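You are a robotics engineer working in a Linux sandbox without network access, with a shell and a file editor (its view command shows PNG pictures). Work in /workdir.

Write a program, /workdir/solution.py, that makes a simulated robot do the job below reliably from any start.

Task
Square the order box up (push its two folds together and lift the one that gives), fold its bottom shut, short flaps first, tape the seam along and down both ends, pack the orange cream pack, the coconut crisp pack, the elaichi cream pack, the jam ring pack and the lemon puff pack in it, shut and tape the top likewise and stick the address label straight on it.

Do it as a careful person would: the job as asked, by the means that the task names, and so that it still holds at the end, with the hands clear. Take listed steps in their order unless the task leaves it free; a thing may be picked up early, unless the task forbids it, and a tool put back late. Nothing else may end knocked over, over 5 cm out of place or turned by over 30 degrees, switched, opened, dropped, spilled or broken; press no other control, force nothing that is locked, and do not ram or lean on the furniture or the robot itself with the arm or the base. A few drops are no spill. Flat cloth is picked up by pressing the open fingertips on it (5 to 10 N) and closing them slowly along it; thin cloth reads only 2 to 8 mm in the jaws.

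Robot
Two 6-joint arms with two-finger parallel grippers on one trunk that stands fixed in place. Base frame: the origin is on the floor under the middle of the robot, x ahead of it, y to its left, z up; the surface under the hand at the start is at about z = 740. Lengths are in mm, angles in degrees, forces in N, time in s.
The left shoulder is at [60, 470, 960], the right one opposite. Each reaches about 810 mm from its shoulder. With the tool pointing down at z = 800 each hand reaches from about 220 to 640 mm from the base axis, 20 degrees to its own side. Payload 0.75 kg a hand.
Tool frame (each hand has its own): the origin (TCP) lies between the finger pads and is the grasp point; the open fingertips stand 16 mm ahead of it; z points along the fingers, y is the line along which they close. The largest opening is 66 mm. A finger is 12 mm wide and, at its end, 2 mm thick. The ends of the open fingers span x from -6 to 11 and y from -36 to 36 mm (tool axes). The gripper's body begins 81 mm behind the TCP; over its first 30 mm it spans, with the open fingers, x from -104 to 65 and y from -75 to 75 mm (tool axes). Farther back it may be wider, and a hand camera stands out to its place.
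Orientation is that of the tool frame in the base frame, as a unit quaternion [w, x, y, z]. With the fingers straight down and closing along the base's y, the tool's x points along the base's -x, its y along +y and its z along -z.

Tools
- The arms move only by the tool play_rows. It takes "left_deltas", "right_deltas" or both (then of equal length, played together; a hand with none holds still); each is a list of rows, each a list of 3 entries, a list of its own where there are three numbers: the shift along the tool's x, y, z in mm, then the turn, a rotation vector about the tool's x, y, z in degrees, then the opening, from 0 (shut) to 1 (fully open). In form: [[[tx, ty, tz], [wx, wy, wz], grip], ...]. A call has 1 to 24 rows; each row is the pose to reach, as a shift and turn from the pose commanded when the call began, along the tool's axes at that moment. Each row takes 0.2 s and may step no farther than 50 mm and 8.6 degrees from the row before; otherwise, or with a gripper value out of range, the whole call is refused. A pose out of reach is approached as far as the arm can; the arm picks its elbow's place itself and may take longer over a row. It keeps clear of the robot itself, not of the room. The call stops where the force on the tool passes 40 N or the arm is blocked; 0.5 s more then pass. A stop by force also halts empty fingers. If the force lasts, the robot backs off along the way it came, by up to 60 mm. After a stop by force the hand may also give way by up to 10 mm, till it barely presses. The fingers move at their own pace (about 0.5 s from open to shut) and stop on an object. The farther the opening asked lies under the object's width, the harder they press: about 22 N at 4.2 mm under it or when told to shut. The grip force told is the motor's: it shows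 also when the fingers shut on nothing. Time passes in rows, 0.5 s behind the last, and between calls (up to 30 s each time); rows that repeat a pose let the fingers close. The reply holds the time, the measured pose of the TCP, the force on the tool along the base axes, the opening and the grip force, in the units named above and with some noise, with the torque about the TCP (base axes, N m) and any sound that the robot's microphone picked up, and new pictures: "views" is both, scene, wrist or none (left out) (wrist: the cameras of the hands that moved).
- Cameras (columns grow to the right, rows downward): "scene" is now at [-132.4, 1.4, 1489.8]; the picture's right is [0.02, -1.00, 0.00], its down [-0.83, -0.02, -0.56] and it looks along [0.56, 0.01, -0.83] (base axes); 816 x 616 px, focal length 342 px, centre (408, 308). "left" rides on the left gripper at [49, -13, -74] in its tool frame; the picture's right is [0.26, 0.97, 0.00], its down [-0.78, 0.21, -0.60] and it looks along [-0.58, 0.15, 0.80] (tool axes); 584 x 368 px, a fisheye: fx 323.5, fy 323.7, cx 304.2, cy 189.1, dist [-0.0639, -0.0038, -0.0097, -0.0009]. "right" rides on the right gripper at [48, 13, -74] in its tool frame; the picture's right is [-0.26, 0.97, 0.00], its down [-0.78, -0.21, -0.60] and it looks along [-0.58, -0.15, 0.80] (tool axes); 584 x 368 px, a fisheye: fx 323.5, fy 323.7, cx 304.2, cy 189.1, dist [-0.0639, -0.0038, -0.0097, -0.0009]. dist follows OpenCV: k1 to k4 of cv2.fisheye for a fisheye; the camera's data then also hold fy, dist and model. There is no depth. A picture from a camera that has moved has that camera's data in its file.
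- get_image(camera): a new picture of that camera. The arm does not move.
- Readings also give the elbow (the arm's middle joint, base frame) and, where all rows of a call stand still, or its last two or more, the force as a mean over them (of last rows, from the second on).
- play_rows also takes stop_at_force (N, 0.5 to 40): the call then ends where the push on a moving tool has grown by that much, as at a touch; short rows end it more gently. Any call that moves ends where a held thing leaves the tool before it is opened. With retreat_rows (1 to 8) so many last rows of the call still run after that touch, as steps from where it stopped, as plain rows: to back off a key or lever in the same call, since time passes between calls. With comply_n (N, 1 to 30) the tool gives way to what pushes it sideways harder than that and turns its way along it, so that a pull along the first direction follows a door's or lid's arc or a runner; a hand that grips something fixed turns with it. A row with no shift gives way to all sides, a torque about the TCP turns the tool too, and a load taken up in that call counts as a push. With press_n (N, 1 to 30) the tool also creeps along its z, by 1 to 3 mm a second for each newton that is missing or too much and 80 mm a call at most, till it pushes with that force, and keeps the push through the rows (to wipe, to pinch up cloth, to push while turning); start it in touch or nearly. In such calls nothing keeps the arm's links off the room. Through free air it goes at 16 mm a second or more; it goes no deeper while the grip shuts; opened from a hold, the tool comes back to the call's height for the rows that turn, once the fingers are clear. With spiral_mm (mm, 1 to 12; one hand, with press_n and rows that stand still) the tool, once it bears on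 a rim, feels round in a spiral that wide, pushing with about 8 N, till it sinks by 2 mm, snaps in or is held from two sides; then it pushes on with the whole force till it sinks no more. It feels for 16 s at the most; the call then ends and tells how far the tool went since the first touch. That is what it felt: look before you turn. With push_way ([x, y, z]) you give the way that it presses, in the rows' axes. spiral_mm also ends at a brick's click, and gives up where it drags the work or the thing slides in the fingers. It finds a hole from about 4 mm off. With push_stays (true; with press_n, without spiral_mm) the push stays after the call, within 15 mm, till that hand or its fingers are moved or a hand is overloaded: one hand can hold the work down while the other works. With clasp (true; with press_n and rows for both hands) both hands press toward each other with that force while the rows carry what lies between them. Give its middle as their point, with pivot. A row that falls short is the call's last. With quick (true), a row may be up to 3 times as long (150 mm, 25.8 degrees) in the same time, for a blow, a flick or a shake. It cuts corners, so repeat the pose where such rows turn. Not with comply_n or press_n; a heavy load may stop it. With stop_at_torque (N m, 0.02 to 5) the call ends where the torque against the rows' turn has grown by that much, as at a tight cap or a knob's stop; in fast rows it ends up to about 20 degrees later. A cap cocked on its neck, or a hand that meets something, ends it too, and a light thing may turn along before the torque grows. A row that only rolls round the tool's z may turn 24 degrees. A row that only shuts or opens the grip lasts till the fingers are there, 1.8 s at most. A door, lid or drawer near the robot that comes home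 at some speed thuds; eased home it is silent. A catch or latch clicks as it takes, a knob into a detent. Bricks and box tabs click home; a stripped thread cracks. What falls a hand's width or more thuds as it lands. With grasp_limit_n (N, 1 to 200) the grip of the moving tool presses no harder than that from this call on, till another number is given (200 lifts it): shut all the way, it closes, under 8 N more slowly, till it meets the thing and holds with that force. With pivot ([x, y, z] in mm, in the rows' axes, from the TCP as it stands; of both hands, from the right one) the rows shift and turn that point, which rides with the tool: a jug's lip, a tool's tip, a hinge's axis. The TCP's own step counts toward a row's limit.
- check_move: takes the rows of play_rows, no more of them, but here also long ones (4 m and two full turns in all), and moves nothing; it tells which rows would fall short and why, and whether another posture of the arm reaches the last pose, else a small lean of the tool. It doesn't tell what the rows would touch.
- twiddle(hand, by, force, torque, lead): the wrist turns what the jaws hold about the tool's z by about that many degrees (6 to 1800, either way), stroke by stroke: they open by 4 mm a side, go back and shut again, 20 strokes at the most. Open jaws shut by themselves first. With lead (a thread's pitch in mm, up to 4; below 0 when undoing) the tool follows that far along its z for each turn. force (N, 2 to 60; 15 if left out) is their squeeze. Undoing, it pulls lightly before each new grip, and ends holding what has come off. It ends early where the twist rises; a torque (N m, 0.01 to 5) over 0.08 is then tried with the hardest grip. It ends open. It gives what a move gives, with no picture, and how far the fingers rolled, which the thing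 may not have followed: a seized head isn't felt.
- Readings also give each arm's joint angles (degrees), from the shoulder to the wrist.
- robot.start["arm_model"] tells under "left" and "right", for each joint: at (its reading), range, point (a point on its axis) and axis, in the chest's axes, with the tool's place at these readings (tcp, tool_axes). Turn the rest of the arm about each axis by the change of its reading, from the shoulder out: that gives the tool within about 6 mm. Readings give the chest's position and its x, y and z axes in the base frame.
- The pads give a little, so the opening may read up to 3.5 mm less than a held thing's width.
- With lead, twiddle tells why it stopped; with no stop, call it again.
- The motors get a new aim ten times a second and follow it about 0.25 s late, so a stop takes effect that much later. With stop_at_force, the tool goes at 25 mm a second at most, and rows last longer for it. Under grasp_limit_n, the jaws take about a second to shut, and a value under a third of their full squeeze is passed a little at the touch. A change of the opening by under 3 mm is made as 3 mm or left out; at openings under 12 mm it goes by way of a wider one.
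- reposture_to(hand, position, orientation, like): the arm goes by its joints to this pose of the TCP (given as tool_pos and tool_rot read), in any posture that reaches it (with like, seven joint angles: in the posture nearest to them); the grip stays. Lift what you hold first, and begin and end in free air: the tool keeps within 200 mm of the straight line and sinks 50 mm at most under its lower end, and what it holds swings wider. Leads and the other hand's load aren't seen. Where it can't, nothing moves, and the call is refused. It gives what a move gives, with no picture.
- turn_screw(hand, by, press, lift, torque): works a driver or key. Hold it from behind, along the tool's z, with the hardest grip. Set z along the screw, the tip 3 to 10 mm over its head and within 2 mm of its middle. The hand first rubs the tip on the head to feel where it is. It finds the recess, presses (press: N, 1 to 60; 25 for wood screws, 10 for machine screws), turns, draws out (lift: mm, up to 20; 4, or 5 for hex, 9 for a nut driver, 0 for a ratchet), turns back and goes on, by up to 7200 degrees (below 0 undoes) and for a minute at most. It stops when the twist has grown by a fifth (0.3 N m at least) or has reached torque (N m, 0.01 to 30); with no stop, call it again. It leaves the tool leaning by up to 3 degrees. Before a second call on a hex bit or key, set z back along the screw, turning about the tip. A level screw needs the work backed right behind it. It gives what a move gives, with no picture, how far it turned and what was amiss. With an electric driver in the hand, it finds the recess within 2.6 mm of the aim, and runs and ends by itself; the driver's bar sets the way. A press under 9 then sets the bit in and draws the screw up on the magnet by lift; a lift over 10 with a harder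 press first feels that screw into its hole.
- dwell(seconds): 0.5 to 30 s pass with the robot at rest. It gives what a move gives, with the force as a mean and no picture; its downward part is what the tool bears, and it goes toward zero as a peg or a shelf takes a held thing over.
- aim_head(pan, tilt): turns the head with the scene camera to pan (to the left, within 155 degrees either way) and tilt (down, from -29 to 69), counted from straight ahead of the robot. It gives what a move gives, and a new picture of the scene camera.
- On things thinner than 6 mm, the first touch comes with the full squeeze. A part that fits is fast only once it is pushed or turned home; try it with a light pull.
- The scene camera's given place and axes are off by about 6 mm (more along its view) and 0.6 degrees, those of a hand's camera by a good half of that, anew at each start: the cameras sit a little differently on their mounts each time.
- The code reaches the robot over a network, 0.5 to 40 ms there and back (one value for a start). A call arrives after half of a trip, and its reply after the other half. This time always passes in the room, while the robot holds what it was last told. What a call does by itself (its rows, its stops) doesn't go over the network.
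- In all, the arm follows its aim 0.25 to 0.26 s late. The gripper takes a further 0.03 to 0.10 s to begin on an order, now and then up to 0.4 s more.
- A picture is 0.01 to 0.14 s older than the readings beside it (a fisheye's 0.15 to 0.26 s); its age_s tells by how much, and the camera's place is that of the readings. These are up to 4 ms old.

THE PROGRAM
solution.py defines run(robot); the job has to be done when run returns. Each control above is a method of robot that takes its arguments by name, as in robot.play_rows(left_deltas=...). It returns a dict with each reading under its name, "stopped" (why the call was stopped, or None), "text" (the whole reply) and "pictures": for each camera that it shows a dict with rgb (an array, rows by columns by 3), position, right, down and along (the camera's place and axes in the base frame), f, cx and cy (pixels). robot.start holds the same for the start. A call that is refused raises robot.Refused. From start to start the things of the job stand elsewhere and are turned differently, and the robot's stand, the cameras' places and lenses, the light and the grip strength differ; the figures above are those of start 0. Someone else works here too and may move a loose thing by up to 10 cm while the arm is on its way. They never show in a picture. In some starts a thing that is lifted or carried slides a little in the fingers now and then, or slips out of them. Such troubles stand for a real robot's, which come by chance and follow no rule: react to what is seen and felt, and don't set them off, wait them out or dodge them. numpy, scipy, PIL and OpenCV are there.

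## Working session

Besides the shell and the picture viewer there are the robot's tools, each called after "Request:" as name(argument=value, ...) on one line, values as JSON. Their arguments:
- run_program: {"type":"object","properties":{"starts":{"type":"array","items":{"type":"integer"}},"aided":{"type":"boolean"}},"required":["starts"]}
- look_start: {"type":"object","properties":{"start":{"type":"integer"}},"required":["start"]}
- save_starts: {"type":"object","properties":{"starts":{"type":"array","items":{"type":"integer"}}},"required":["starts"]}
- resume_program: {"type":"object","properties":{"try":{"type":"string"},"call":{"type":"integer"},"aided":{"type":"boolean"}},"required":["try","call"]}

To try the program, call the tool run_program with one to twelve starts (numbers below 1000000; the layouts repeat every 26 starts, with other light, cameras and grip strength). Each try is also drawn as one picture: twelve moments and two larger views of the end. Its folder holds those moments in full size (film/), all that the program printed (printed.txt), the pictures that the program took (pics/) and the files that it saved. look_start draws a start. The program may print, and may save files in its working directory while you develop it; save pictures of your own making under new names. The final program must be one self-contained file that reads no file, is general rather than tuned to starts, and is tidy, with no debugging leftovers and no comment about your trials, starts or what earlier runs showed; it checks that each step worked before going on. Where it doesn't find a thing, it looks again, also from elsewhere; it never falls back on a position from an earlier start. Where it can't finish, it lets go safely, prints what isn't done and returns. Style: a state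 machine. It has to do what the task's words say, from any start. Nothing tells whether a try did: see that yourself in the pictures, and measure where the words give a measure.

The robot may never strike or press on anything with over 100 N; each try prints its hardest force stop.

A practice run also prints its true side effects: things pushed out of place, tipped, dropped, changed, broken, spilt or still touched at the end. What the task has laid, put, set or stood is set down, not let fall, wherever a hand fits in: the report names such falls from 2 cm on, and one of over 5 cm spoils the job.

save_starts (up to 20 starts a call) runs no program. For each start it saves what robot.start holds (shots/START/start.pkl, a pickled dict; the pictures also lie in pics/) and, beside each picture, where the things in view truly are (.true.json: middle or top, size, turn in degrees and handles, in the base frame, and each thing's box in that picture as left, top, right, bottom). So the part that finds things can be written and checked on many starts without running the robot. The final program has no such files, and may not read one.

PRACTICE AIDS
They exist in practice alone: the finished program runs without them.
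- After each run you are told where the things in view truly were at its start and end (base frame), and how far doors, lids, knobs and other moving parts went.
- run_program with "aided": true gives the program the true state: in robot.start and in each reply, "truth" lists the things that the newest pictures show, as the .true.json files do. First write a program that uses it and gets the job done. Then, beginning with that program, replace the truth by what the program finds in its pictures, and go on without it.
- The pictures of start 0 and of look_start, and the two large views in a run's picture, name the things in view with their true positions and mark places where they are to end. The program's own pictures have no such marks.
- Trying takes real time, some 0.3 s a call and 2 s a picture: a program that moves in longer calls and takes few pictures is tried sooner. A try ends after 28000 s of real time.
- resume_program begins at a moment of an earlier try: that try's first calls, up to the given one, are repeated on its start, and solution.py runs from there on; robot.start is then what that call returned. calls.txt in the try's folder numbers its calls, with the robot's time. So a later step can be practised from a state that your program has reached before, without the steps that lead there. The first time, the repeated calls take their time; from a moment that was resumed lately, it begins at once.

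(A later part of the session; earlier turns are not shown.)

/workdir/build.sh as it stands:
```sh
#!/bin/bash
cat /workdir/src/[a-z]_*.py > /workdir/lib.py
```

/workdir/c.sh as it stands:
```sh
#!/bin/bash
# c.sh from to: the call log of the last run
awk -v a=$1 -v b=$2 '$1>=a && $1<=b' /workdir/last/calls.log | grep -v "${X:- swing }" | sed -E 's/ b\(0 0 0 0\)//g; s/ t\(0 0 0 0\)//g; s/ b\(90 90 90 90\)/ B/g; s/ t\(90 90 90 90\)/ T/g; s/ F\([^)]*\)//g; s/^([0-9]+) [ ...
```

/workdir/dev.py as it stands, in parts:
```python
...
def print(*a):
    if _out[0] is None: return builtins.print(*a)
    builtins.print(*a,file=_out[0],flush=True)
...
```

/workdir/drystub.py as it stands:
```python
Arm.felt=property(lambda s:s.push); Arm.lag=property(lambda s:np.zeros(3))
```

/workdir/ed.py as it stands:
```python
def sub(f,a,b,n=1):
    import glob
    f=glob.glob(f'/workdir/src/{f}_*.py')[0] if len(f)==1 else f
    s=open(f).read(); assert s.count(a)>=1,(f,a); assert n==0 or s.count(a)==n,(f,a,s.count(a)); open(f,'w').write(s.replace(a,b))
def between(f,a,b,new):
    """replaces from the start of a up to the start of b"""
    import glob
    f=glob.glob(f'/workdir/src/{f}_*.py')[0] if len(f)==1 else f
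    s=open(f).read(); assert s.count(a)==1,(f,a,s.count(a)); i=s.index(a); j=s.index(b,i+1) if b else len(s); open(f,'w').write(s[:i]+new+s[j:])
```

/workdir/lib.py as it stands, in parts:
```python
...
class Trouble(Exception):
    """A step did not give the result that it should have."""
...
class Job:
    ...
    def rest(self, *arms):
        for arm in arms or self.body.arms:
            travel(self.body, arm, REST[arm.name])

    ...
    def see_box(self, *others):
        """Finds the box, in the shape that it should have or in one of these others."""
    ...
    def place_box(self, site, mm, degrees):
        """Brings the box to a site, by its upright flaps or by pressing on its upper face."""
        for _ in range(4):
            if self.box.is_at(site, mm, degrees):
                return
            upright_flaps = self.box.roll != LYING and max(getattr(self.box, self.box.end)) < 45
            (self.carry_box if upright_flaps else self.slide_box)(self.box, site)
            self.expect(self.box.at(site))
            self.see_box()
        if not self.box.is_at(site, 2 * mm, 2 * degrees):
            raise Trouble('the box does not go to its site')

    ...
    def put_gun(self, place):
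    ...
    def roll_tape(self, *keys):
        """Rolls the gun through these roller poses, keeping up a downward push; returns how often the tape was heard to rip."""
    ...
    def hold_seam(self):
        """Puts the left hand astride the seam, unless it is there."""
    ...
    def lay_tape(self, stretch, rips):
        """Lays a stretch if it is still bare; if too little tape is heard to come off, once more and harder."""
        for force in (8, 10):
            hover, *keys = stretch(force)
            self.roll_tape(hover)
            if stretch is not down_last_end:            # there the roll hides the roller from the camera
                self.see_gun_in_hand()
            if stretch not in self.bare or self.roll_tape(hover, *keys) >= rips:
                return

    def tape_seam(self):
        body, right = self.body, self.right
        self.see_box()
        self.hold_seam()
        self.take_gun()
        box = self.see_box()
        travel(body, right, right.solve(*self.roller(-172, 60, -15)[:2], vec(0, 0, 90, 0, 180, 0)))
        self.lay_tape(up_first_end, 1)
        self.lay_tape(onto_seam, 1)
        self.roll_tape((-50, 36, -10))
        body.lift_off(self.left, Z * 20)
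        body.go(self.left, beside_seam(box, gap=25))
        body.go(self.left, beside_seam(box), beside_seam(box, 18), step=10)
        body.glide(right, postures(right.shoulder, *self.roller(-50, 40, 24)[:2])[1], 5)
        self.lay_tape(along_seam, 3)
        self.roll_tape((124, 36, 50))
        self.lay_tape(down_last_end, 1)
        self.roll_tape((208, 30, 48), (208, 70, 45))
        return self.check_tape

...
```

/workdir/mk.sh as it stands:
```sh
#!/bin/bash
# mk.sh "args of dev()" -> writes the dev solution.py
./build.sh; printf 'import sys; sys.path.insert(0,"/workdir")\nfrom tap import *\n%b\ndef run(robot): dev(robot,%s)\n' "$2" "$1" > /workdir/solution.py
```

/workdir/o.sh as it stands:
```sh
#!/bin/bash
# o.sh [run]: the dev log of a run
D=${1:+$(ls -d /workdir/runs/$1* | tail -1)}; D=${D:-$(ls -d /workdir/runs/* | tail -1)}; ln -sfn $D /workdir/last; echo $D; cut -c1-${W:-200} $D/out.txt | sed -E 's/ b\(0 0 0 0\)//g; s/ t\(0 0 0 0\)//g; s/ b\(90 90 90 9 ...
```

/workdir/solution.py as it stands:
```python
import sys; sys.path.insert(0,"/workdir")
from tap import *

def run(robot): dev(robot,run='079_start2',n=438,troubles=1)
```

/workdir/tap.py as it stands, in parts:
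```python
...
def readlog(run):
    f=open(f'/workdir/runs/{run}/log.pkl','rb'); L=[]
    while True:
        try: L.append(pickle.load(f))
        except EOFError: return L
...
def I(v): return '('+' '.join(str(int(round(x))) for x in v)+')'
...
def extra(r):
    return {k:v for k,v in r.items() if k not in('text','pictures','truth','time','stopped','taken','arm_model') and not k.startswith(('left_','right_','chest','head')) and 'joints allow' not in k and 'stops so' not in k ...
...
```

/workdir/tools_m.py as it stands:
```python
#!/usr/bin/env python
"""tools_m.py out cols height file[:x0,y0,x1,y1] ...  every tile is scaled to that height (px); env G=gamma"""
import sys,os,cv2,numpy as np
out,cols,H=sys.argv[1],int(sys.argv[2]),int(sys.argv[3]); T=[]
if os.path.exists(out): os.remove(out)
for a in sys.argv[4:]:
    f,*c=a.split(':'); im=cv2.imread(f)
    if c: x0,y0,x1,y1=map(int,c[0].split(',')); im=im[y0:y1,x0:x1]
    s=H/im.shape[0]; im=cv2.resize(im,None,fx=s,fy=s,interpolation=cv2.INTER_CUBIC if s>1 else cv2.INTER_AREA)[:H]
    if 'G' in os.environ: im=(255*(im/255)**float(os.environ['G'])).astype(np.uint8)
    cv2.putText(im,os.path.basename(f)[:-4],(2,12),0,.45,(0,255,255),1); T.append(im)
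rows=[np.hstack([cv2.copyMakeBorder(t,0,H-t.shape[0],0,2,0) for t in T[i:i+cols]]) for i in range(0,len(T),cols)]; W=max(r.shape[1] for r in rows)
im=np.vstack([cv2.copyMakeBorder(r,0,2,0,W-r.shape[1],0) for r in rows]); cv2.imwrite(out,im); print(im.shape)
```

View /workdir/runs/080_start2/film.png

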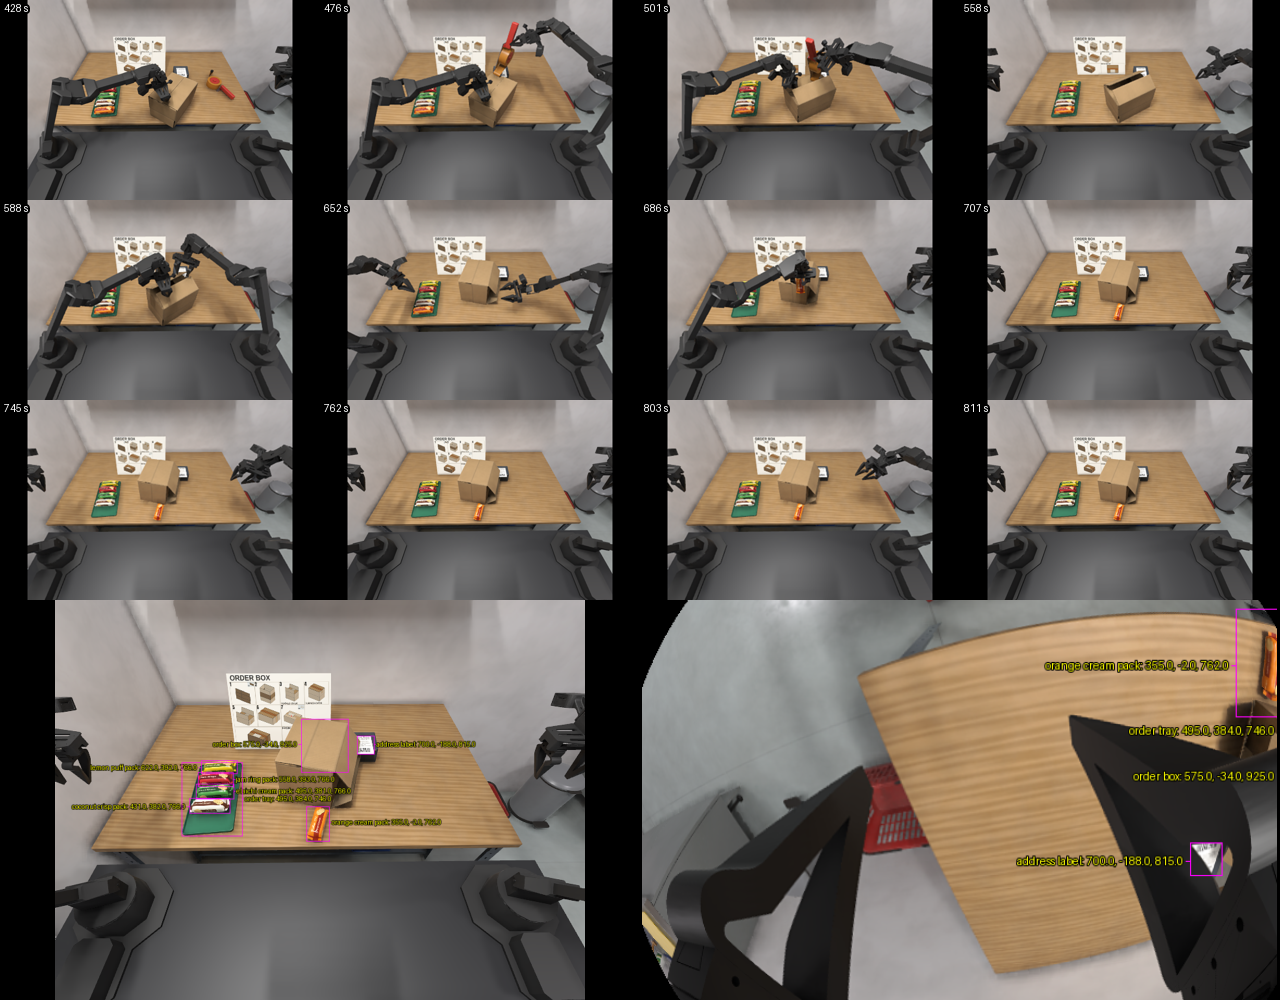

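```bash
cd /workdir && python - <<'E'
from ed import *
sub('h',"""self.roll_tape(hover, *keys) >= rips:
                return
""","""self.roll_tape(hover, *keys) >= rips:
                return True
        return False
""")
sub('h','''"""Lays a stretch if it is still bare; if too little tape is heard to come off, once more and harder."""''','''"""Lays a stretch if it is still bare, a second time if too little tape is heard to come off; tells if it caught."""''')
sub('h',"""        self.lay_tape(onto_seam, 1)
""","""        if not self.lay_tape(onto_seam, 2):
            raise Trouble('the tape has not caught on the flaps')
""")
sub('h',"""        self.see_box()
        self.hold_seam()
""","""        if right.holds == 'gun' and right.opening > 12:
            self.put_gun(GUN_PARK)
            self.rest(right)
        self.see_box()
        self.hold_seam()
""")
E
./mk.sh "troubles=3"; Q=1 python dry2.py 2 | tail -9 | head -3
```

```text
  !! 816 The box is packed, taped and labelled.
END 816 t=1542 real=12
LOW ('pitch', 'park_gun') (5, 'park_gun:1520/take_gun:1423/glide:344', ['(257 520 1106)', '(384 -332 786)'])
```

Request:
run_program(starts=[2,0], aided=true)

```text
start 2: the program ran to its end; ended at 1272 s after 826 calls; force stops 0; side effects: order box left is still touched; picture: runs/081_start2/film.png
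truly, at the start (base frame, mm): order box middle [467.0, 104.0, 742.0], turned -82.0 degrees; orange cream pack middle [367.0, 371.0, 766.0], turned -84.0 degrees; order box inside top [420.0, 97.0, 833.0], turned -82.0 degrees; coconut crisp pack middle [431.0, 382.0, 766.0], turned -87.0 degrees; elaichi cream pack middle [495.0, 381.0, 766.0], turned -83.0 degrees; jam ring pack middle [558.0, 393.0, 766.0], turned -86.0 degrees; lemon puff pack middle [622.0, 392.0, 766.0], turned -84.0 degrees; address label middle [700.0, -188.0, 815.0], turned -91.0 degrees; order box back bottom flap middle [394.0, -88.0, 752.0], turned to 0.0 degrees (shut 90.0, open 0.0); order box front bottom flap middle [369.0, 90.0, 742.0], turned to 0.0 degrees (shut 90.0, open 0.0); order box left bottom flap middle [367.0, 130.0, 749.0], turned to 0.0 degrees (shut 90.0, open 0.0); order box back wall middle [492.0, -74.0, 752.0], turned to 178.0 degrees (shut 90.0, open 0.0); order box left wall middle [461.0, 143.0, 749.0], turned to 2.0 degrees (shut 90.0, open 0.0); order tray middle [495.0, 384.0, 746.0], turned -85.0 degrees; order box back top flap middle [590.0, -60.0, 752.0], turned to 0.0 degrees (shut 90.0, open 0.0); order box front top flap middle [564.0, 118.0, 742.0], turned to 0.0 degrees (shut 90.0, open 0.0)
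truly, at the end (base frame, mm): order box middle [385.0, -47.0, 795.0], turned -31.0 degrees; lemon puff pack middle [327.0, -116.0, 809.0], turned 60.0 degrees; address label middle [700.0, -188.0, 815.0], turned -91.0 degrees; order box back top flap middle [310.0, -163.0, 848.0], turned to 89.6 degrees (shut 90.0, open 0.0); order box back wall middle [287.0, -203.0, 795.0], turned to 88.5 degrees (shut 90.0, open 0.0)
truly, parts that move: order box back bottom flap turns from 90 (shut) to 0 (open) degrees: 0 at the start, 0 to 90.3 on the way, 90 at the end; order box front bottom flap turns from 90 (shut) to 0 (open) degrees: 0 at the start, 0 to 90.3 on the way, 90 at the end; order box left bottom flap turns from 90 (shut) to 0 (open) degrees: 0 at the start, -3.8 to 143.2 on the way, 89.7 at the end; order box back wall turns from 90 (shut) to 0 (open) degrees: 178 at the start, 46.4 to 178 on the way, 88.5 at the end; order box left wall turns from 90 (shut) to 0 (open) degrees: 2 at the start, 2 to 133.6 on the way, 91.5 at the end; order box back top flap turns from 90 (shut) to 0 (open) degrees: 0 at the start, -0.8 to 90.3 on the way, 89.6 at the end; order box front top flap turns from 90 (shut) to 0 (open) degrees: 0 at the start, -1.2 to 90.3 on the way, 90.1 at the end; order box left top flap turns from 90 (shut) to 0 (open) degrees: 0 at the start, -5.1 to 145.1 on the way, 89.8 at the end
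pack: stopped in row 3 (left hand): the held thing left the tool; the commanded pose is now the measured one
shut_flaps: stopped in row 9 (left hand): the held thing left the tool; the commanded pose is now the measured one
take_label: the left arm has no posture for [256. -81. 907.]

start 0: the program ran to its end; ended at 259 s after 242 calls; force stops 2, the hardest at 40 N; side effects: none; picture: runs/081_start0/film.png
truly, at the start (base frame, mm): order box middle [471.0, 92.0, 742.0], turned -98.0 degrees; orange cream pack middle [373.0, 400.0, 766.0], turned -94.0 degrees; order box inside top [425.0, 98.0, 833.0], turned -98.0 degrees; coconut crisp pack middle [437.0, 400.0, 766.0], turned -97.0 degrees; elaichi cream pack middle [500.0, 389.0, 766.0], turned -93.0 degrees; jam ring pack middle [565.0, 389.0, 766.0], turned -96.0 degrees; lemon puff pack middle [628.0, 378.0, 766.0], turned -94.0 degrees; address label middle [687.0, -190.0, 815.0], turned -90.0 degrees; order box back bottom flap middle [350.0, -74.0, 752.0], turned to 0.0 degrees (shut 90.0, open 0.0); order box back wall middle [448.0, -87.0, 752.0], turned to 178.0 degrees (shut 90.0, open 0.0); order box front bottom flap middle [373.0, 105.0, 742.0], turned to 0.0 degrees (shut 90.0, open 0.0); order box left bottom flap middle [383.0, 144.0, 749.0], turned to 0.0 degrees (shut 90.0, open 0.0); order box left wall middle [477.0, 131.0, 749.0], turned to 2.0 degrees (shut 90.0, open 0.0); order box back top flap middle [546.0, -100.0, 752.0], turned to 0.0 degrees (shut 90.0, open 0.0); order tray middle [501.0, 392.0, 746.0], turned -95.0 degrees; order box front top flap middle [569.0, 79.0, 742.0], turned to 0.0 degrees (shut 90.0, open 0.0)
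truly, at the end (base frame, mm): orange cream pack middle [373.0, 400.0, 766.0], turned -94.0 degrees; order box inside top [425.0, 98.0, 833.0], turned -98.0 degrees; coconut crisp pack middle [437.0, 400.0, 766.0], turned -97.0 degrees; elaichi cream pack middle [500.0, 389.0, 766.0], turned -93.0 degrees; jam ring pack middle [565.0, 389.0, 766.0], turned -96.0 degrees; lemon puff pack middle [628.0, 378.0, 766.0], turned -94.0 degrees; address label middle [687.0, -190.0, 815.0], turned -90.0 degrees; order tray middle [501.0, 392.0, 746.0], turned -95.0 degrees
truly, parts that move: order box back bottom flap turns from 90 (shut) to 0 (open) degrees: 0 at the start, 0 to 0 on the way, 0 at the end; order box back wall turns from 90 (shut) to 0 (open) degrees: 178 at the start, 178 to 178 on the way, 178 at the end; order box front bottom flap turns from 90 (shut) to 0 (open) degrees: 0 at the start, 0 to 0 on the way, 0 at the end; order box left bottom flap turns from 90 (shut) to 0 (open) degrees: 0 at the start, 0 to 0 on the way, 0 at the end; order box left wall turns from 90 (shut) to 0 (open) degrees: 2 at the start, 2 to 2 on the way, 2 at the end; order box back top flap turns from 90 (shut) to 0 (open) degrees: 0 at the start, 0 to 0 on the way, 0 at the end; order box front top flap turns from 90 (shut) to 0 (open) degrees: 0 at the start, 0 to 0 on the way, 0 at the end; order box left top flap turns from 90 (shut) to 0 (open) degrees: 0 at the start, 0 to 0 on the way, 0 at the end
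park_gun: stopped in row 1 (right hand): the force on the tool passed its limit at 40 N (the readings are from after the stop); the commanded pose is now the measured one
park_gun: stopped in row 1 (right hand): the force on the tool passed its limit at 40 N (the readings are from after the stop); the commanded pose is now the measured one
park_gun: the tape gun is not to be seen
```

```bash
cd /workdir; ls -d runs/* | tail -2; for r in $(ls -d runs/* | tail -2); do grep -E "^==|!!|END|HALT|Error" $r/out.txt | cut -c1-110; done
```

```text
runs/081_start0
runs/081_start2
== 0 survey try0 t=0 real=0 [471.3 91.6 yaw82.5 r90 s2 b(0 0 0 0) t(0 0 0 0)] tilt0
== 73 park_gun try0 t=76 real=48 
  !! at park_gun:1520/take_gun:1424/grip:390/go:384/move:365/_play:379
  !! 85 park_gun: stopped in row 1 (right hand): the force on the tool passed its limit at 40 N (the readings 
== 91 park_gun try1 t=96 real=58 
  !! at park_gun:1520/take_gun:1424/grip:390/go:384/move:365/_play:379
  !! 104 park_gun: stopped in row 1 (right hand): the force on the tool passed its limit at 40 N (the readings
== 108 park_gun try2 t=118 real=69 
  !! at park_gun:1520/take_gun:1416/see_gun:1310/seek:1289
  !! 174 park_gun: the tape gun is not to be seen
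== 176 park_gun try3 t=191 real=103 
  !! at park_gun:1520/take_gun:1416/see_gun:1310/seek:1289
  !! 240 the tape gun is not to be seen
HALT 240
END 242 t=259 real=139
== 0 survey try0 t=0 real=0 [466.5 103.9 yaw98.2 r90 s2 b(0 0 0 0) t(0 0 0 0)] tilt0
== 73 park_gun try0 t=76 real=49 
== 103 square_up try0 t=107 real=65 
== 163 stand_bottom_up try0 t=244 real=173 [411.8 -40.2 yaw90.3 r90 s90 b(0 0 0 0) t(0 0 0 0)] tilt0
== 186 present_box try0 t=296 real=200 [387.8 -26.7 yaw91.3 r180 s88 b(0 0 0 0) t(0 0 0 0)]
== 206 shut_flaps try0 t=326 real=219 [386.6 -106.9 yaw138.5 r180 s89 b(1 -1 0 1) t(0 0 0 0)]
== 251 tape_seam try0 t=436 real=289 [398.6 -100.5 yaw144.3 r180 s92 b(90 90 90 90) t(0 0 0 0)]
== 327 check_tape try0 t=545 real=385 [398.5 -100.4 yaw144.3 r180 s92 b(90 90 90 90) t(0 0 0 0)]
== 359 stand_upright try0 t=584 real=413 [397.8 -99.8 yaw144.9 r180 s90 b(90 90 90 90) t(0 0 0 0)]
== 425 pack try0 t=694 real=494 [382.3 40.0 yaw90.7 r0 s90 b(90 90 90 90) t(0 0 0 0)]
== 455 pack try0 t=733 real=521 [383.1 38.0 yaw91.4 r0 s92 b(90 90 90 90) t(-1 0 1 0)]
  !! at pack:1775/take_pack:1818/go:384/move:365/_play:379
  !! 474 pack: stopped in row 3 (left hand): the held thing left the tool; the commanded pose is now the measu
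== 478 pack try1 t=759 real=536 [382.3 40.0 yaw90.7 r0 s90 b(90 90 90 90) t(0 0 0 0)]
== 508 pack try0 t=797 real=563 [383.1 38.0 yaw91.4 r0 s92 b(90 90 90 90) t(-1 0 1 0)]
== 541 pack try0 t=837 real=592 [383.1 38.0 yaw91.4 r0 s92 b(90 90 90 90) t(-1 0 1 0)]
== 573 pack try0 t=876 real=620 [383.1 38.0 yaw91.4 r0 s92 b(90 90 90 90) t(-1 0 1 0)]
== 604 present_box try0 t=915 real=647 [383.1 38.0 yaw91.4 r0 s92 b(90 90 90 90) t(-1 0 1 0)]
== 624 shut_flaps try0 t=942 real=668 [391.4 -108.1 yaw138.3 r0 s92 b(90 90 90 90) t(-1 -1 1 1)]
  !! at shut_flaps:1605/fold_top_flaps:1668/lift_off:395/go:384/move:365/_play:379
  !! 655 shut_flaps: stopped in row 9 (left hand): the held thing left the tool; the commanded pose is now the
== 663 shut_flaps try1 t=1025 real=725 [373.3 -133.7 yaw147.3 r0 s92 b(90 90 90 90) t(0 88 1 55)]
== 707 tape_seam try0 t=1121 real=797 [338.3 -126.8 yaw149.4 r0 s92 b(90 90 90 90) t(90 90 90 90)]
== 782 check_tape try0 t=1226 real=893 [338.0 -126.2 yaw149.3 r0 s92 b(90 90 90 90) t(90 90 90 90)]
== 814 take_label try0 t=1264 real=924 [337.9 -126.0 yaw149.3 r0 s92 b(90 90 90 90) t(90 90 90 90)]
  !! at take_label:1824/place_box:1348/slide_box:1378/approach_both:1338/approach:1330/reach:664/posture_for:6
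  !! 817 take_label: the left arm has no posture for [256. -81. 907.]
== 819 take_label try1 t=1269 real=929 [337.9 -126.0 yaw149.3 r0 s92 b(90 90 90 90) t(90 90 90 90)]
  !! at take_label:1824/place_box:1348/slide_box:1378/approach_both:1338/approach:1330/reach:664/posture_for:6
  !! 821 the left arm has no posture for [255. -79. 907.]
HALT 821
END 823 t=1272 real=934
```

```bash
cd /workdir && ./o.sh 081_start0 | head -24; X=zzz ./c.sh 73 112 | cut -c1-170; ls last/p | grep png | sed -n 20,30p | tr '\n' ' '
```

```text
/workdir/runs/081_start0
== 0 survey try0 t=0 real=0 [471.3 91.6 yaw82.5 r90 s2] tilt0
    61 see_box [474.2 92.9 yaw83.3 r90 s2] c0.21 T
    63 see_gun (484 -329 768) -6.8 T(474 -331 769) yaw-7.0 tilt0
    65 see_pack orange cream pack (374 399 764) 87.2 T(373 400 766) yaw-94.0 tilt0
    67 see_pack coconut crisp pack (442 401 764) 84.2 T(437 400 766) yaw-97.0 tilt0
    69 see_pack elaichi cream pack (504 392 764) 86.0 T(500 389 766) yaw-93.0 tilt0
    71 see_pack jam ring pack (568 393 764) 87.2 T(565 389 766) yaw-96.0 tilt0
    73 see_pack lemon puff pack (633 381 764) 85.2 T(628 378 766) yaw-94.0 tilt0
== 73 park_gun try0 t=76 real=48 
    75 see_gun (485 -330 768) -7.0 T(474 -331 769) yaw-7.0 tilt0
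      81 fit tape (484 -328 768) -7 share 0.41 off (-1 2 0)
  !! at park_gun:1520/take_gun:1424/grip:390/go:384/move:365/_play:379
  !! 85 park_gun: stopped in row 1 (right hand): the force on the tool passed its limit at 40 N (the readings are from after the stop); the commanded pose is now the measured one
== 91 park_gun try1 t=96 real=58 
    93 see_gun (442 -353 768) -3.2 T(432 -354 769) yaw-3.0 tilt0
      100 fit tape (441 -350 768) -3 share 0.41 off (-1 3 0)
  !! at park_gun:1520/take_gun:1424/grip:390/go:384/move:365/_play:379
  !! 104 park_gun: stopped in row 1 (right hand): the force on the tool passed its limit at 40 N (the readings are from after the stop); the commanded pose is now the measured one
== 108 park_gun try2 t=118 real=69 
  !! at park_gun:1520/take_gun:1416/see_gun:1310/seek:1289
  !! 174 park_gun: the tape gun is not to be seen
== 176 park_gun try3 t=191 real=103 
  !! at park_gun:1520/take_gun:1416/see_gun:1310/seek:1289
73 seek:1275 look scene
75 seek:1275 look scene
76 take_gun:1417 R(258 -513 1101) lag(-2 0 -1) push(3 -1 2) o50   
77 take_gun:1420 swing R(392 -500 981) q(6 -10 119 -22 61 31)  
78 take_gun:1420 swing R(428 -341 848) q(28 9 130 -48 23 77)  
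79 glide:344 swing R(428 -340 806) q(28 16 131 -67 18 97)  
81 confirm:1321 look right
82 glide:344 swing R(427 -340 782) q(28 21 131 -80 17 111)  
83 glide:344 swing R(427 -340 761) q(28 25 131 -94 17 126)  
85 take_gun:1424 swing R(428 -343 761) q(27 25 131 -93 17 124)  
85 take_gun:1424 R(428 -343 761) lag(1 -1 1) push(-1 1 1) o41   [471.2 91.5 yaw82.6 r90 s2] tilt0
86 withdraw:1255 swing L(257 519 1099) q(14 -29 110 0 99 14)  
87 withdraw:1250 R(429 -344 760) lag(1 -2 0) push(-1 1 1) o22   [471.2 91.4 yaw82.6 r90 s2] tilt0
89 lift_off:395 swing R(416 -341 901) q(29 0 128 -34 32 61)  
89 lift_off:395 R(416 -341 901) lag(-1 -1 0) push(3 1 -2) o19   [471.2 91.4 yaw82.6 r90 s2] tilt0
90 withdraw:1255 swing R(374 -483 1000) q(7 -15 119 -17 65 24)  
91 withdraw:1255 swing R(256 -519 1098) q(-14 -29 110 0 99 -14)  
93 seek:1275 look scene
94 take_gun:1417 R(256 -519 1100) lag(-1 1 2) push(2 0 -4) o50   
95 take_gun:1420 swing R(387 -358 1059) q(-1 -19 120 42 60 -44)  
96 take_gun:1420 swing R(458 -310 1004) q(12 -9 131 85 21 -74)  
97 take_gun:1420 swing R(386 -367 848) q(25 1 141 128 -17 -104)  
98 glide:344 swing R(386 -367 807) q(26 10 142 94 -14 -68)  
100 confirm:1321 look right
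101 glide:344 swing R(385 -368 782) q(26 16 142 76 -15 -50)  
102 glide:344 swing R(385 -367 760) q(26 21 142 56 -17 -29)  
104 take_gun:1424 swing R(387 -374 761) q(25 21 142 58 -18 -30)  
104 take_gun:1424 R(387 -374 761) lag(1 1 1) push(-1 -1 1) o23   [471.2 91.5 yaw82.5 r90 s2] tilt0
105 withdraw:1255 swing L(257 519 1098) q(14 -29 110 0 99 14)  
106 withdraw:1250 R(387 -374 761) lag(2 1 1) push(-3 -1 3) o22   [471.2 91.5 yaw82.5 r90 s2] tilt0
107 lift_off:395 R(371 -374 1006) lag(-3 0 -6) push(0 0 5) o22   [471.2 91.5 yaw82.5 r90 s2] tilt0
108 withdraw:1255 swing R(472 -393 1148) q(17 -23 122 127 -19 -113) stopped (right hand): the held thing left the tool; the commanded pose is now the measured {'heard': '
110 seek:1275 look scene
111 rest:1259 swing L(257 519 1099) q(14 -29 110 0 99 14)  
112 rest:1259 swing R(462 -350 1228) q(7 -25 118 85 20 -80)  
051_right.png 054_right.png 057_scene.png 059_scene.png 061_scene.png 063_scene.png 065_scene.png 067_scene.png 069_scene.png 071_scene.png 073_scene.png 
```

```bash
cd /workdir && ./tools_m.py tmp/m.png 3 330 runs/081_start0/p/075_scene.png:350,150,750,420 $(ls runs/081_start0/p/08*_right.png) $(ls runs/081_start0/p/09[1-4]_scene.png):350,150,750,420 $(ls runs/081_start0/p/10*_right.png) runs/081_start0/p/110_scene.png:350,150,750,420
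```

```text
(664, 1508, 3)
```

View /workdir/tmp/m.png

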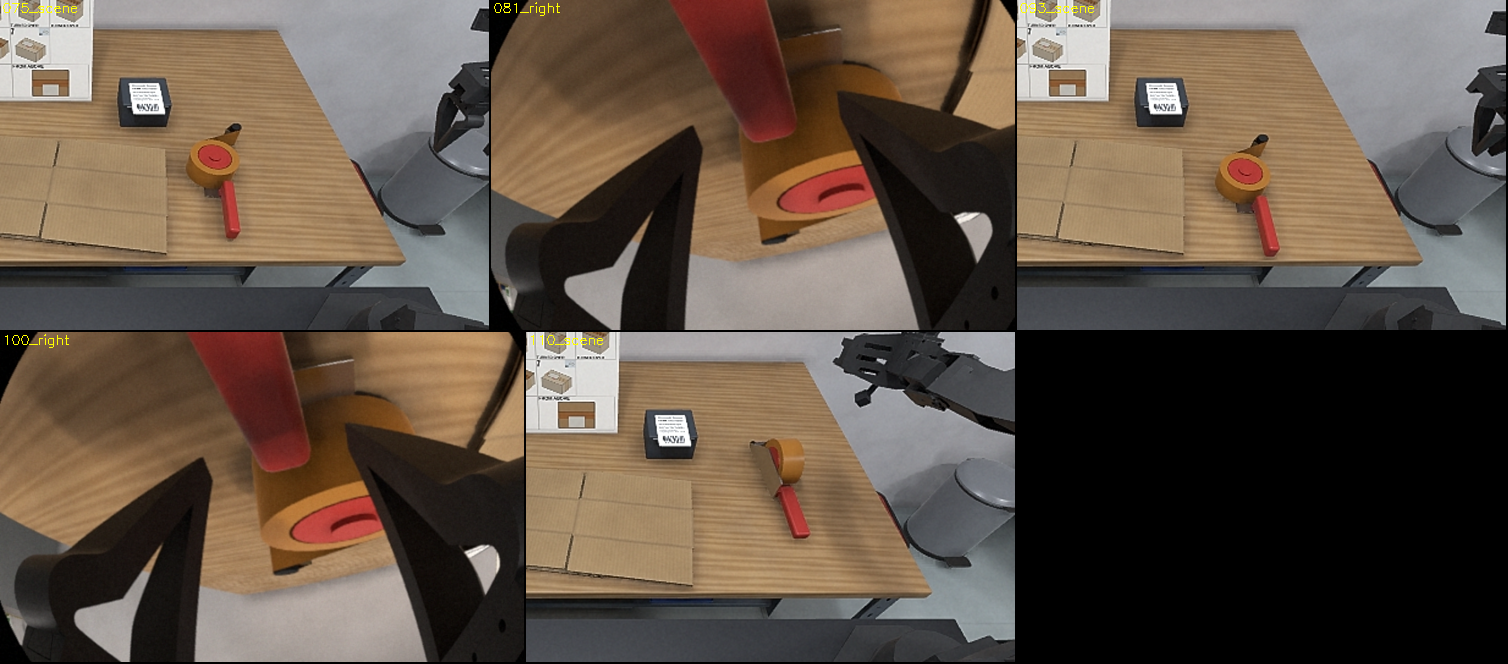

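```bash
cd /workdir && python - <<'E'
import sys; sys.path.insert(0,'/workdir')
from tap import *
for run,ns in (('081_start0',(82,83,84,85,102,103,104)),('081_start2',(82,83,84,85,472,473,474,653,654,655))):
  for e in readlog(run):
    if e['n'] in ns:
        r=e['r']; s='left' if e['n']>400 else 'right'
        print(e['n'],e['name'],I(r.get(s+'_tool_pos',[])),'F',I(r.get(s+'_wrist_force',[])),r.get(s+'_ft_torque'),'o',r.get(s+'_opening'),r.get(s+'_finger_force'),I(r.get(s+'_joint angles',[])),(r.get('stopped') or '')[:60],[(t['centre'],t['yaw'],t['tilt']) for t in r.get('truth',[]) if ('coconut' if s=='left' else 'gun') in t['name']],extra(r))
E
./o.sh 081_start2 >/dev/null; grep -E "see_gun |see_pack|fit " last/out.txt | cut -c1-120 | head -40;  ./c.sh 624 707 | cut -c1-200
```

```text
82 reposture_to (424 -337 781) F (1 0 1) [-0.01, 0.06, 0.0] o 49.9 0.0 (29 21 0 132 -83 17 109)  [([474.0, -331.0, 769.0], -7.0, 0)] 
83 reposture_to (423 -337 760) F (-14 -4 18) [-0.5, 0.35, -0.4] o 51.0 2.3 (29 25 0 132 -97 17 125)  [([474.0, -331.0, 769.0], -7.0, 0)] 
84 play_rows (424 -339 759) F (2 3 4) [0.01, 0.05, 0.09] o 40.0 0.1 (28 25 0 132 -96 17 123) stopped in row 1 (right hand): the force on the tool passed  [([474.0, -337.0, 769.0], -5.0, 0)] {'stopped in row 1 (right hand)': 'the force on the tool passed its limit at 40 N (the readings are from after the stop); the commanded pose is now the measured one'}
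85 reposture_to (425 -340 760) F (-3 -2 4) [-0.07, -0.05, 0.0] o 40.9 1.0 (28 25 0 132 -96 17 123)  [([474.0, -337.0, 769.0], -5.0, 0)] 
102 reposture_to (381 -363 759) F (-16 -2 20) [-0.58, 0.36, -0.42] o 50.4 1.7 (26 21 0 143 54 -17 -30)  [([432.0, -354.0, 769.0], -3.0, 0)] 
103 play_rows (382 -371 759) F (-1 -1 -1) [0.0, 0.04, -0.04] o 22.0 22.9 (26 21 0 143 55 -18 -31) stopped in row 1 (right hand): the force on the tool passed  [([433.0, -360.0, 769.0], -1.0, 0)] {'stopped in row 1 (right hand)': 'the force on the tool passed its limit at 40 N (the readings are from after the stop); the commanded pose is now the measured one'}
104 reposture_to (383 -370 760) F (-1 0 2) [0.05, 0.03, 0.14] o 22.7 4.3 (26 21 0 143 55 -18 -32)  [([433.0, -360.0, 769.0], -1.0, 0)] 
82 get_image () F () None o None None ()  [([454.0, -343.0, 769.0], -1.0, 0)] 
83 reposture_to (396 -366 784) F (0 1 0) [0.11, 0.06, 0.02] o 50.0 0.0 (26 16 0 140 80 -15 -52)  [([454.0, -343.0, 769.0], -1.0, 0)] 
84 reposture_to (396 -365 761) F (-2 1 2) [0.04, 0.07, 0.01] o 50.0 0.1 (26 22 0 140 62 -17 -33)  [([454.0, -343.0, 769.0], -1.0, 0)] 
85 play_rows (398 -365 761) F (-1 1 2) [0.18, -0.05, 0.06] o 21.8 22.1 (26 22 0 140 60 -17 -31)  [([456.0, -340.0, 769.0], -3.0, 0)] 
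472 play_rows (426 385 788) F (0 0 6) [-0.11, 0.07, -0.1] o 46.5 21.3 (4 24 0 118 28 40 -107)  [([430.0, 382.0, 766.0], -87.0, 0)] 
473 play_rows (427 385 820) F (0 0 -2) [-0.01, -0.07, 0.01] o 39.8 0.1 (4 19 0 117 26 45 -103) stopped in row 3 (left hand): the held thing left the tool;  [([427.0, 383.0, 766.0], -87.0, 0)] {'stopped in row 3 (left hand)': 'the held thing left the tool; the commanded pose is now the measured one'}
474 reposture_to (428 385 821) F (0 -1 -2) [0.01, -0.07, 0.1] o 39.8 0.1 (4 19 0 116 25 45 -103)  [([427.0, 383.0, 766.0], -87.0, 0)] 
653 play_rows (378 -47 920) F (3 6 7) [0.14, -0.31, 0.48] o 48.5 6.2 (50 36 0 70 34 49 144)  [([421.0, -141.0, 769.0], 59.0, 0)] 
654 play_rows (379 -47 920) F (-2 5 1) [-0.07, 0.04, 0.04] o 46.5 0.2 (50 37 0 70 34 50 144) stopped in row 9 (left hand): the held thing left the tool;  [([415.0, -147.0, 769.0], 58.0, 0)] {'stopped in row 9 (left hand)': 'the held thing left the tool; the commanded pose is now the measured one'}
655 reposture_to (381 -45 920) F (1 2 0) [0.06, -0.04, -0.02] o 46.0 0.3 (50 37 0 70 34 50 144)  [([415.0, -147.0, 769.0], 58.0, 0)] 
    63 see_gun (452 -340 768) -1.2 T(454 -343 769) yaw-1.0 tilt0
    65 see_pack orange cream pack (366 369 764) 94.5 T(367 371 766) yaw-84.0 tilt0
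    67 see_pack coconut crisp pack (433 381 764) 94.0 T(431 382 766) yaw-87.0 tilt0
    69 see_pack elaichi cream pack (494 381 764) 96.5 T(495 381 766) yaw-83.0 tilt0
    71 see_pack jam ring pack (557 393 764) 93.5 T(558 393 766) yaw-86.0 tilt0
    73 see_pack lemon puff pack (623 390 764) 92.8 T(622 392 766) yaw-84.0 tilt0
    75 see_gun (452 -340 768) -1.2 T(454 -343 769) yaw-1.0 tilt0
      82 fit tape (450 -344 768) -2 share 0.41 off (-2 -4 0)
    103 see_gun (586 -462 768) 23.2 T?
    255 see_gun (586 -462 768) 23.2 T?
      261 fit tape (584 -468 768) 24 share 0.38 off (-4 -5 0)
    430 see_pack orange cream pack (366 378 764) 95.5 T(367 377 766) yaw-83.0 tilt0
      435 fit orange (365 376 764) 96 share 0.61 off (5 2 0)
      438 fit orange (365 378 764) 96 share 0.39 off (2 0 0)
    460 see_pack coconut crisp pack (432 381 764) 93.8 T(431 382 766) yaw-87.0 tilt0
      467 fit white (428 383 764) 93 share 0.44 off (9 3 0)
      470 fit white (428 382 764) 93 share 0.20 off (-2 0 0)
    483 see_pack coconut crisp pack (429 382 764) 91.8 T(427 383 766) yaw-87.0 tilt0
      488 fit white (425 378 764) 92 share 0.48 off (3 0 0)
      491 fit white (426 382 764) 92 share 0.21 off (3 0 0)
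    513 see_pack elaichi cream pack (493 381 764) 97.2 T(495 381 766) yaw-83.0 tilt0
      521 fit green (492 381 764) 96 share 0.59 off (4 2 0)
      524 fit green (492 382 764) 96 share 0.28 off (2 0 0)
    546 see_pack jam ring pack (557 393 764) 93.2 T(558 393 766) yaw-86.0 tilt0
      553 fit red (556 393 764) 93 share 0.61 off (4 0 0)
      556 fit red (555 395 764) 95 share 0.37 off (2 1 0)
    578 see_pack lemon puff pack (621 385 764) 92.8 T(622 392 766) yaw-84.0 tilt0
      585 fit yellow (620 389 764) 95 share 0.62 off (8 1 0)
      588 fit yellow (621 395 764) 94 share 0.33 off (5 -1 0)
    711 see_gun (583 -460 768) 26.5 T?
      717 fit tape (582 -467 768) 26 share 0.38 off (-5 -5 0)
624 seek:1275 look scene
626 seek:1275 look scene
627 approach:1329 L(291 -13 977) lag(1 1 2) push(0 0 -1) o32   [391.4 -108.1 yaw138.3 r0 s92 B t(-1 -1 1 1)]
633 approach:1329 R(485 -191 976) lag(-1 0 1) push(2 1 -2) o0   [391.4 -108.1 yaw138.3 r0 s92 B t(-1 -1 1 1)]
638 approach:1331 look scene
639 fold_top_flaps:1660 L(312 -50 892) lag(-4 -4 3) push(1 2 -4) o33 | R(448 -163 893) lag(2 -3 2) push(-1 2 -4) o0   [391.4 -108.1 yaw138.2 r0 s92 B t(-1 55 1 59)]
640 fold_top_flaps:1660 L(321 -57 865) lag(-5 -3 1) push(0 3 -3) o33 | R(439 -155 863) lag(-1 0 -2) push(-1 -1 -1) o0   [391.5 -108.1 yaw138.3 r0 s92 B t(-1 84 1 88)]
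641 fold_top_flaps:1661 L(310 -40 817) lag(-1 2 0) push(-2 1 -4) o32   [391.5 -108.0 yaw138.2 r0 s92 B t(-1 145 1 89)]
642 fold_top_flaps:1662 R(450 -181 861) lag(-6 4 -2) push(4 -1 -15) o0   [391.2 -108.1 yaw138.2 r0 s92 B t(0 145 1 89)]
644 fold_top_flaps:1664 L(296 -27 968) lag(0 1 0) push(0 0 0) o32   [391.1 -108.2 yaw138.3 r0 s92 B t(-1 88 1 91)]
645 fold_top_flaps:1674 L(296 -26 967) lag(1 1 -1) push(0 0 1) o48   [391.1 -108.2 yaw138.3 r0 s92 B t(-1 88 1 91)]
652 fold_top_flaps:1676 L(420 -7 927) lag(-1 0 -1) push(1 -1 0) o48   [391.1 -108.2 yaw138.3 r0 s92 B t(-1 88 1 91)]
653 fold_top_flaps:1677 L(380 -47 921) lag(12 6 2) push(-5 -3 -5) o48   [379.5 -129.6 yaw149.1 r0 s92 B t(14 88 1 93)]
655 lift_off:395 R(461 -188 902) lag(1 1 3) push(0 0 -3) o0   [373.4 -134.1 yaw147.2 r0 s92 B t(6 88 1 87)]
656 lift_off:395 L(394 -22 1025) lag(24 15 15) push(-2 -7 -8) o46   [373.4 -133.8 yaw147.2 r0 s92 B t(1 88 1 55)]
660 withdraw:1250 R(463 -188 904) lag(3 1 5) push(-2 -1 -3) o20   [373.4 -133.8 yaw147.2 r0 s92 B t(1 88 1 55)]
661 lift_off:395 R(460 -189 1016) lag(0 -1 1) push(0 0 0) o20   [373.4 -133.8 yaw147.2 r0 s92 B t(1 88 1 55)]
665 seek:1275 look scene
666 approach:1329 L(255 519 1098) lag(-2 0 -1) push(3 0 2) o33   [373.3 -133.7 yaw147.3 r0 s92 B t(0 87 1 55)]
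671 approach:1329 R(255 -519 1097) lag(-2 1 -1) push(3 0 2) o0   [373.3 -133.9 yaw147.2 r0 s92 B t(1 88 1 55)]
676 approach:1331 look scene
677 fold_top_flaps:1660 L(292 -83 884) lag(2 3 -5) push(0 1 1) o33 | R(431 -176 889) lag(-5 2 -2) push(0 1 -2) o0   [373.4 -134.0 yaw147.2 r0 s92 B t(1 88 1 65)]
678 fold_top_flaps:1660 L(298 -90 858) lag(-2 2 -5) push(0 0 -1) o33 | R(425 -172 865) lag(-3 2 0) push(2 1 -5) o0   [373.4 -134.0 yaw147.2 r0 s92 B t(1 91 1 86)]
679 fold_top_flaps:1661 L(281 -81 816) lag(-2 1 -1) push(-2 1 -3) o33   [373.4 -133.9 yaw147.2 r0 s92 B t(1 145 1 86)]
680 fold_top_flaps:1662 R(442 -197 859) lag(-7 4 -4) push(2 -2 -12) o0   [373.2 -134.0 yaw147.2 r0 s92 B t(0 145 1 92)]
682 fold_top_flaps:1664 L(266 -70 968) lag(0 0 1) push(0 1 0) o33   [373.0 -134.0 yaw147.2 r0 s92 B t(1 89 1 92)]
683 fold_top_flaps:1674 L(267 -70 968) lag(1 0 0) push(-1 1 0) o48   [373.0 -134.0 yaw147.2 r0 s92 B t(1 89 1 92)]
690 fold_top_flaps:1676 L(387 -28 934) lag(-2 -2 7) push(1 -1 -3) o48   [373.1 -134.1 yaw147.2 r0 s92 B t(0 89 1 93)]
691 fold_top_flaps:1677 L(356 -75 923) lag(14 5 5) push(-5 -2 -6) o50   [367.0 -150.2 yaw154.9 r0 s92 B t(21 89 1 94)]
692 lift_off:395 R(491 -228 973) lag(1 1 0) push(-1 -1 0) o0   [367.0 -150.5 yaw154.8 r0 s92 B t(22 89 1 88)]
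693 fold_top_flaps:1674 R(492 -228 974) lag(1 1 1) push(-1 -1 0) o0   [367.0 -150.5 yaw154.8 r0 s92 B t(22 89 1 88)]
698 fold_top_flaps:1676 R(311 -249 928) lag(-1 0 0) push(1 0 -1) o0   [366.6 -150.7 yaw154.6 r0 s92 B t(22 89 1 88)]
699 fold_top_flaps:1677 R(350 -193 905) lag(-1 -3 -3) push(3 5 -4) o0   [366.7 -150.6 yaw154.7 r0 s92 B t(22 89 54 88)]
700 fold_top_flaps:1678 L(307 -85 883) lag(18 -3 13) push(-8 12 -8) o50 | R(337 -147 866) lag(-8 3 -3) push(1 -2 -4) o0   [338.9 -127.5 yaw149.4 r0 s92 B t(68 90 90 90)]
702 shut_flaps:1608 L(295 -82 862) lag(5 1 -7) push(-5 9 -7) o48   [338.3 -126.9 yaw149.3 r0 s92 B T]
703 lift_off:395 R(356 -205 940) lag(0 0 1) push(-1 -2 1) o0   [338.3 -126.9 yaw149.3 r0 s92 B T]
707 seek:1275 look scene
```

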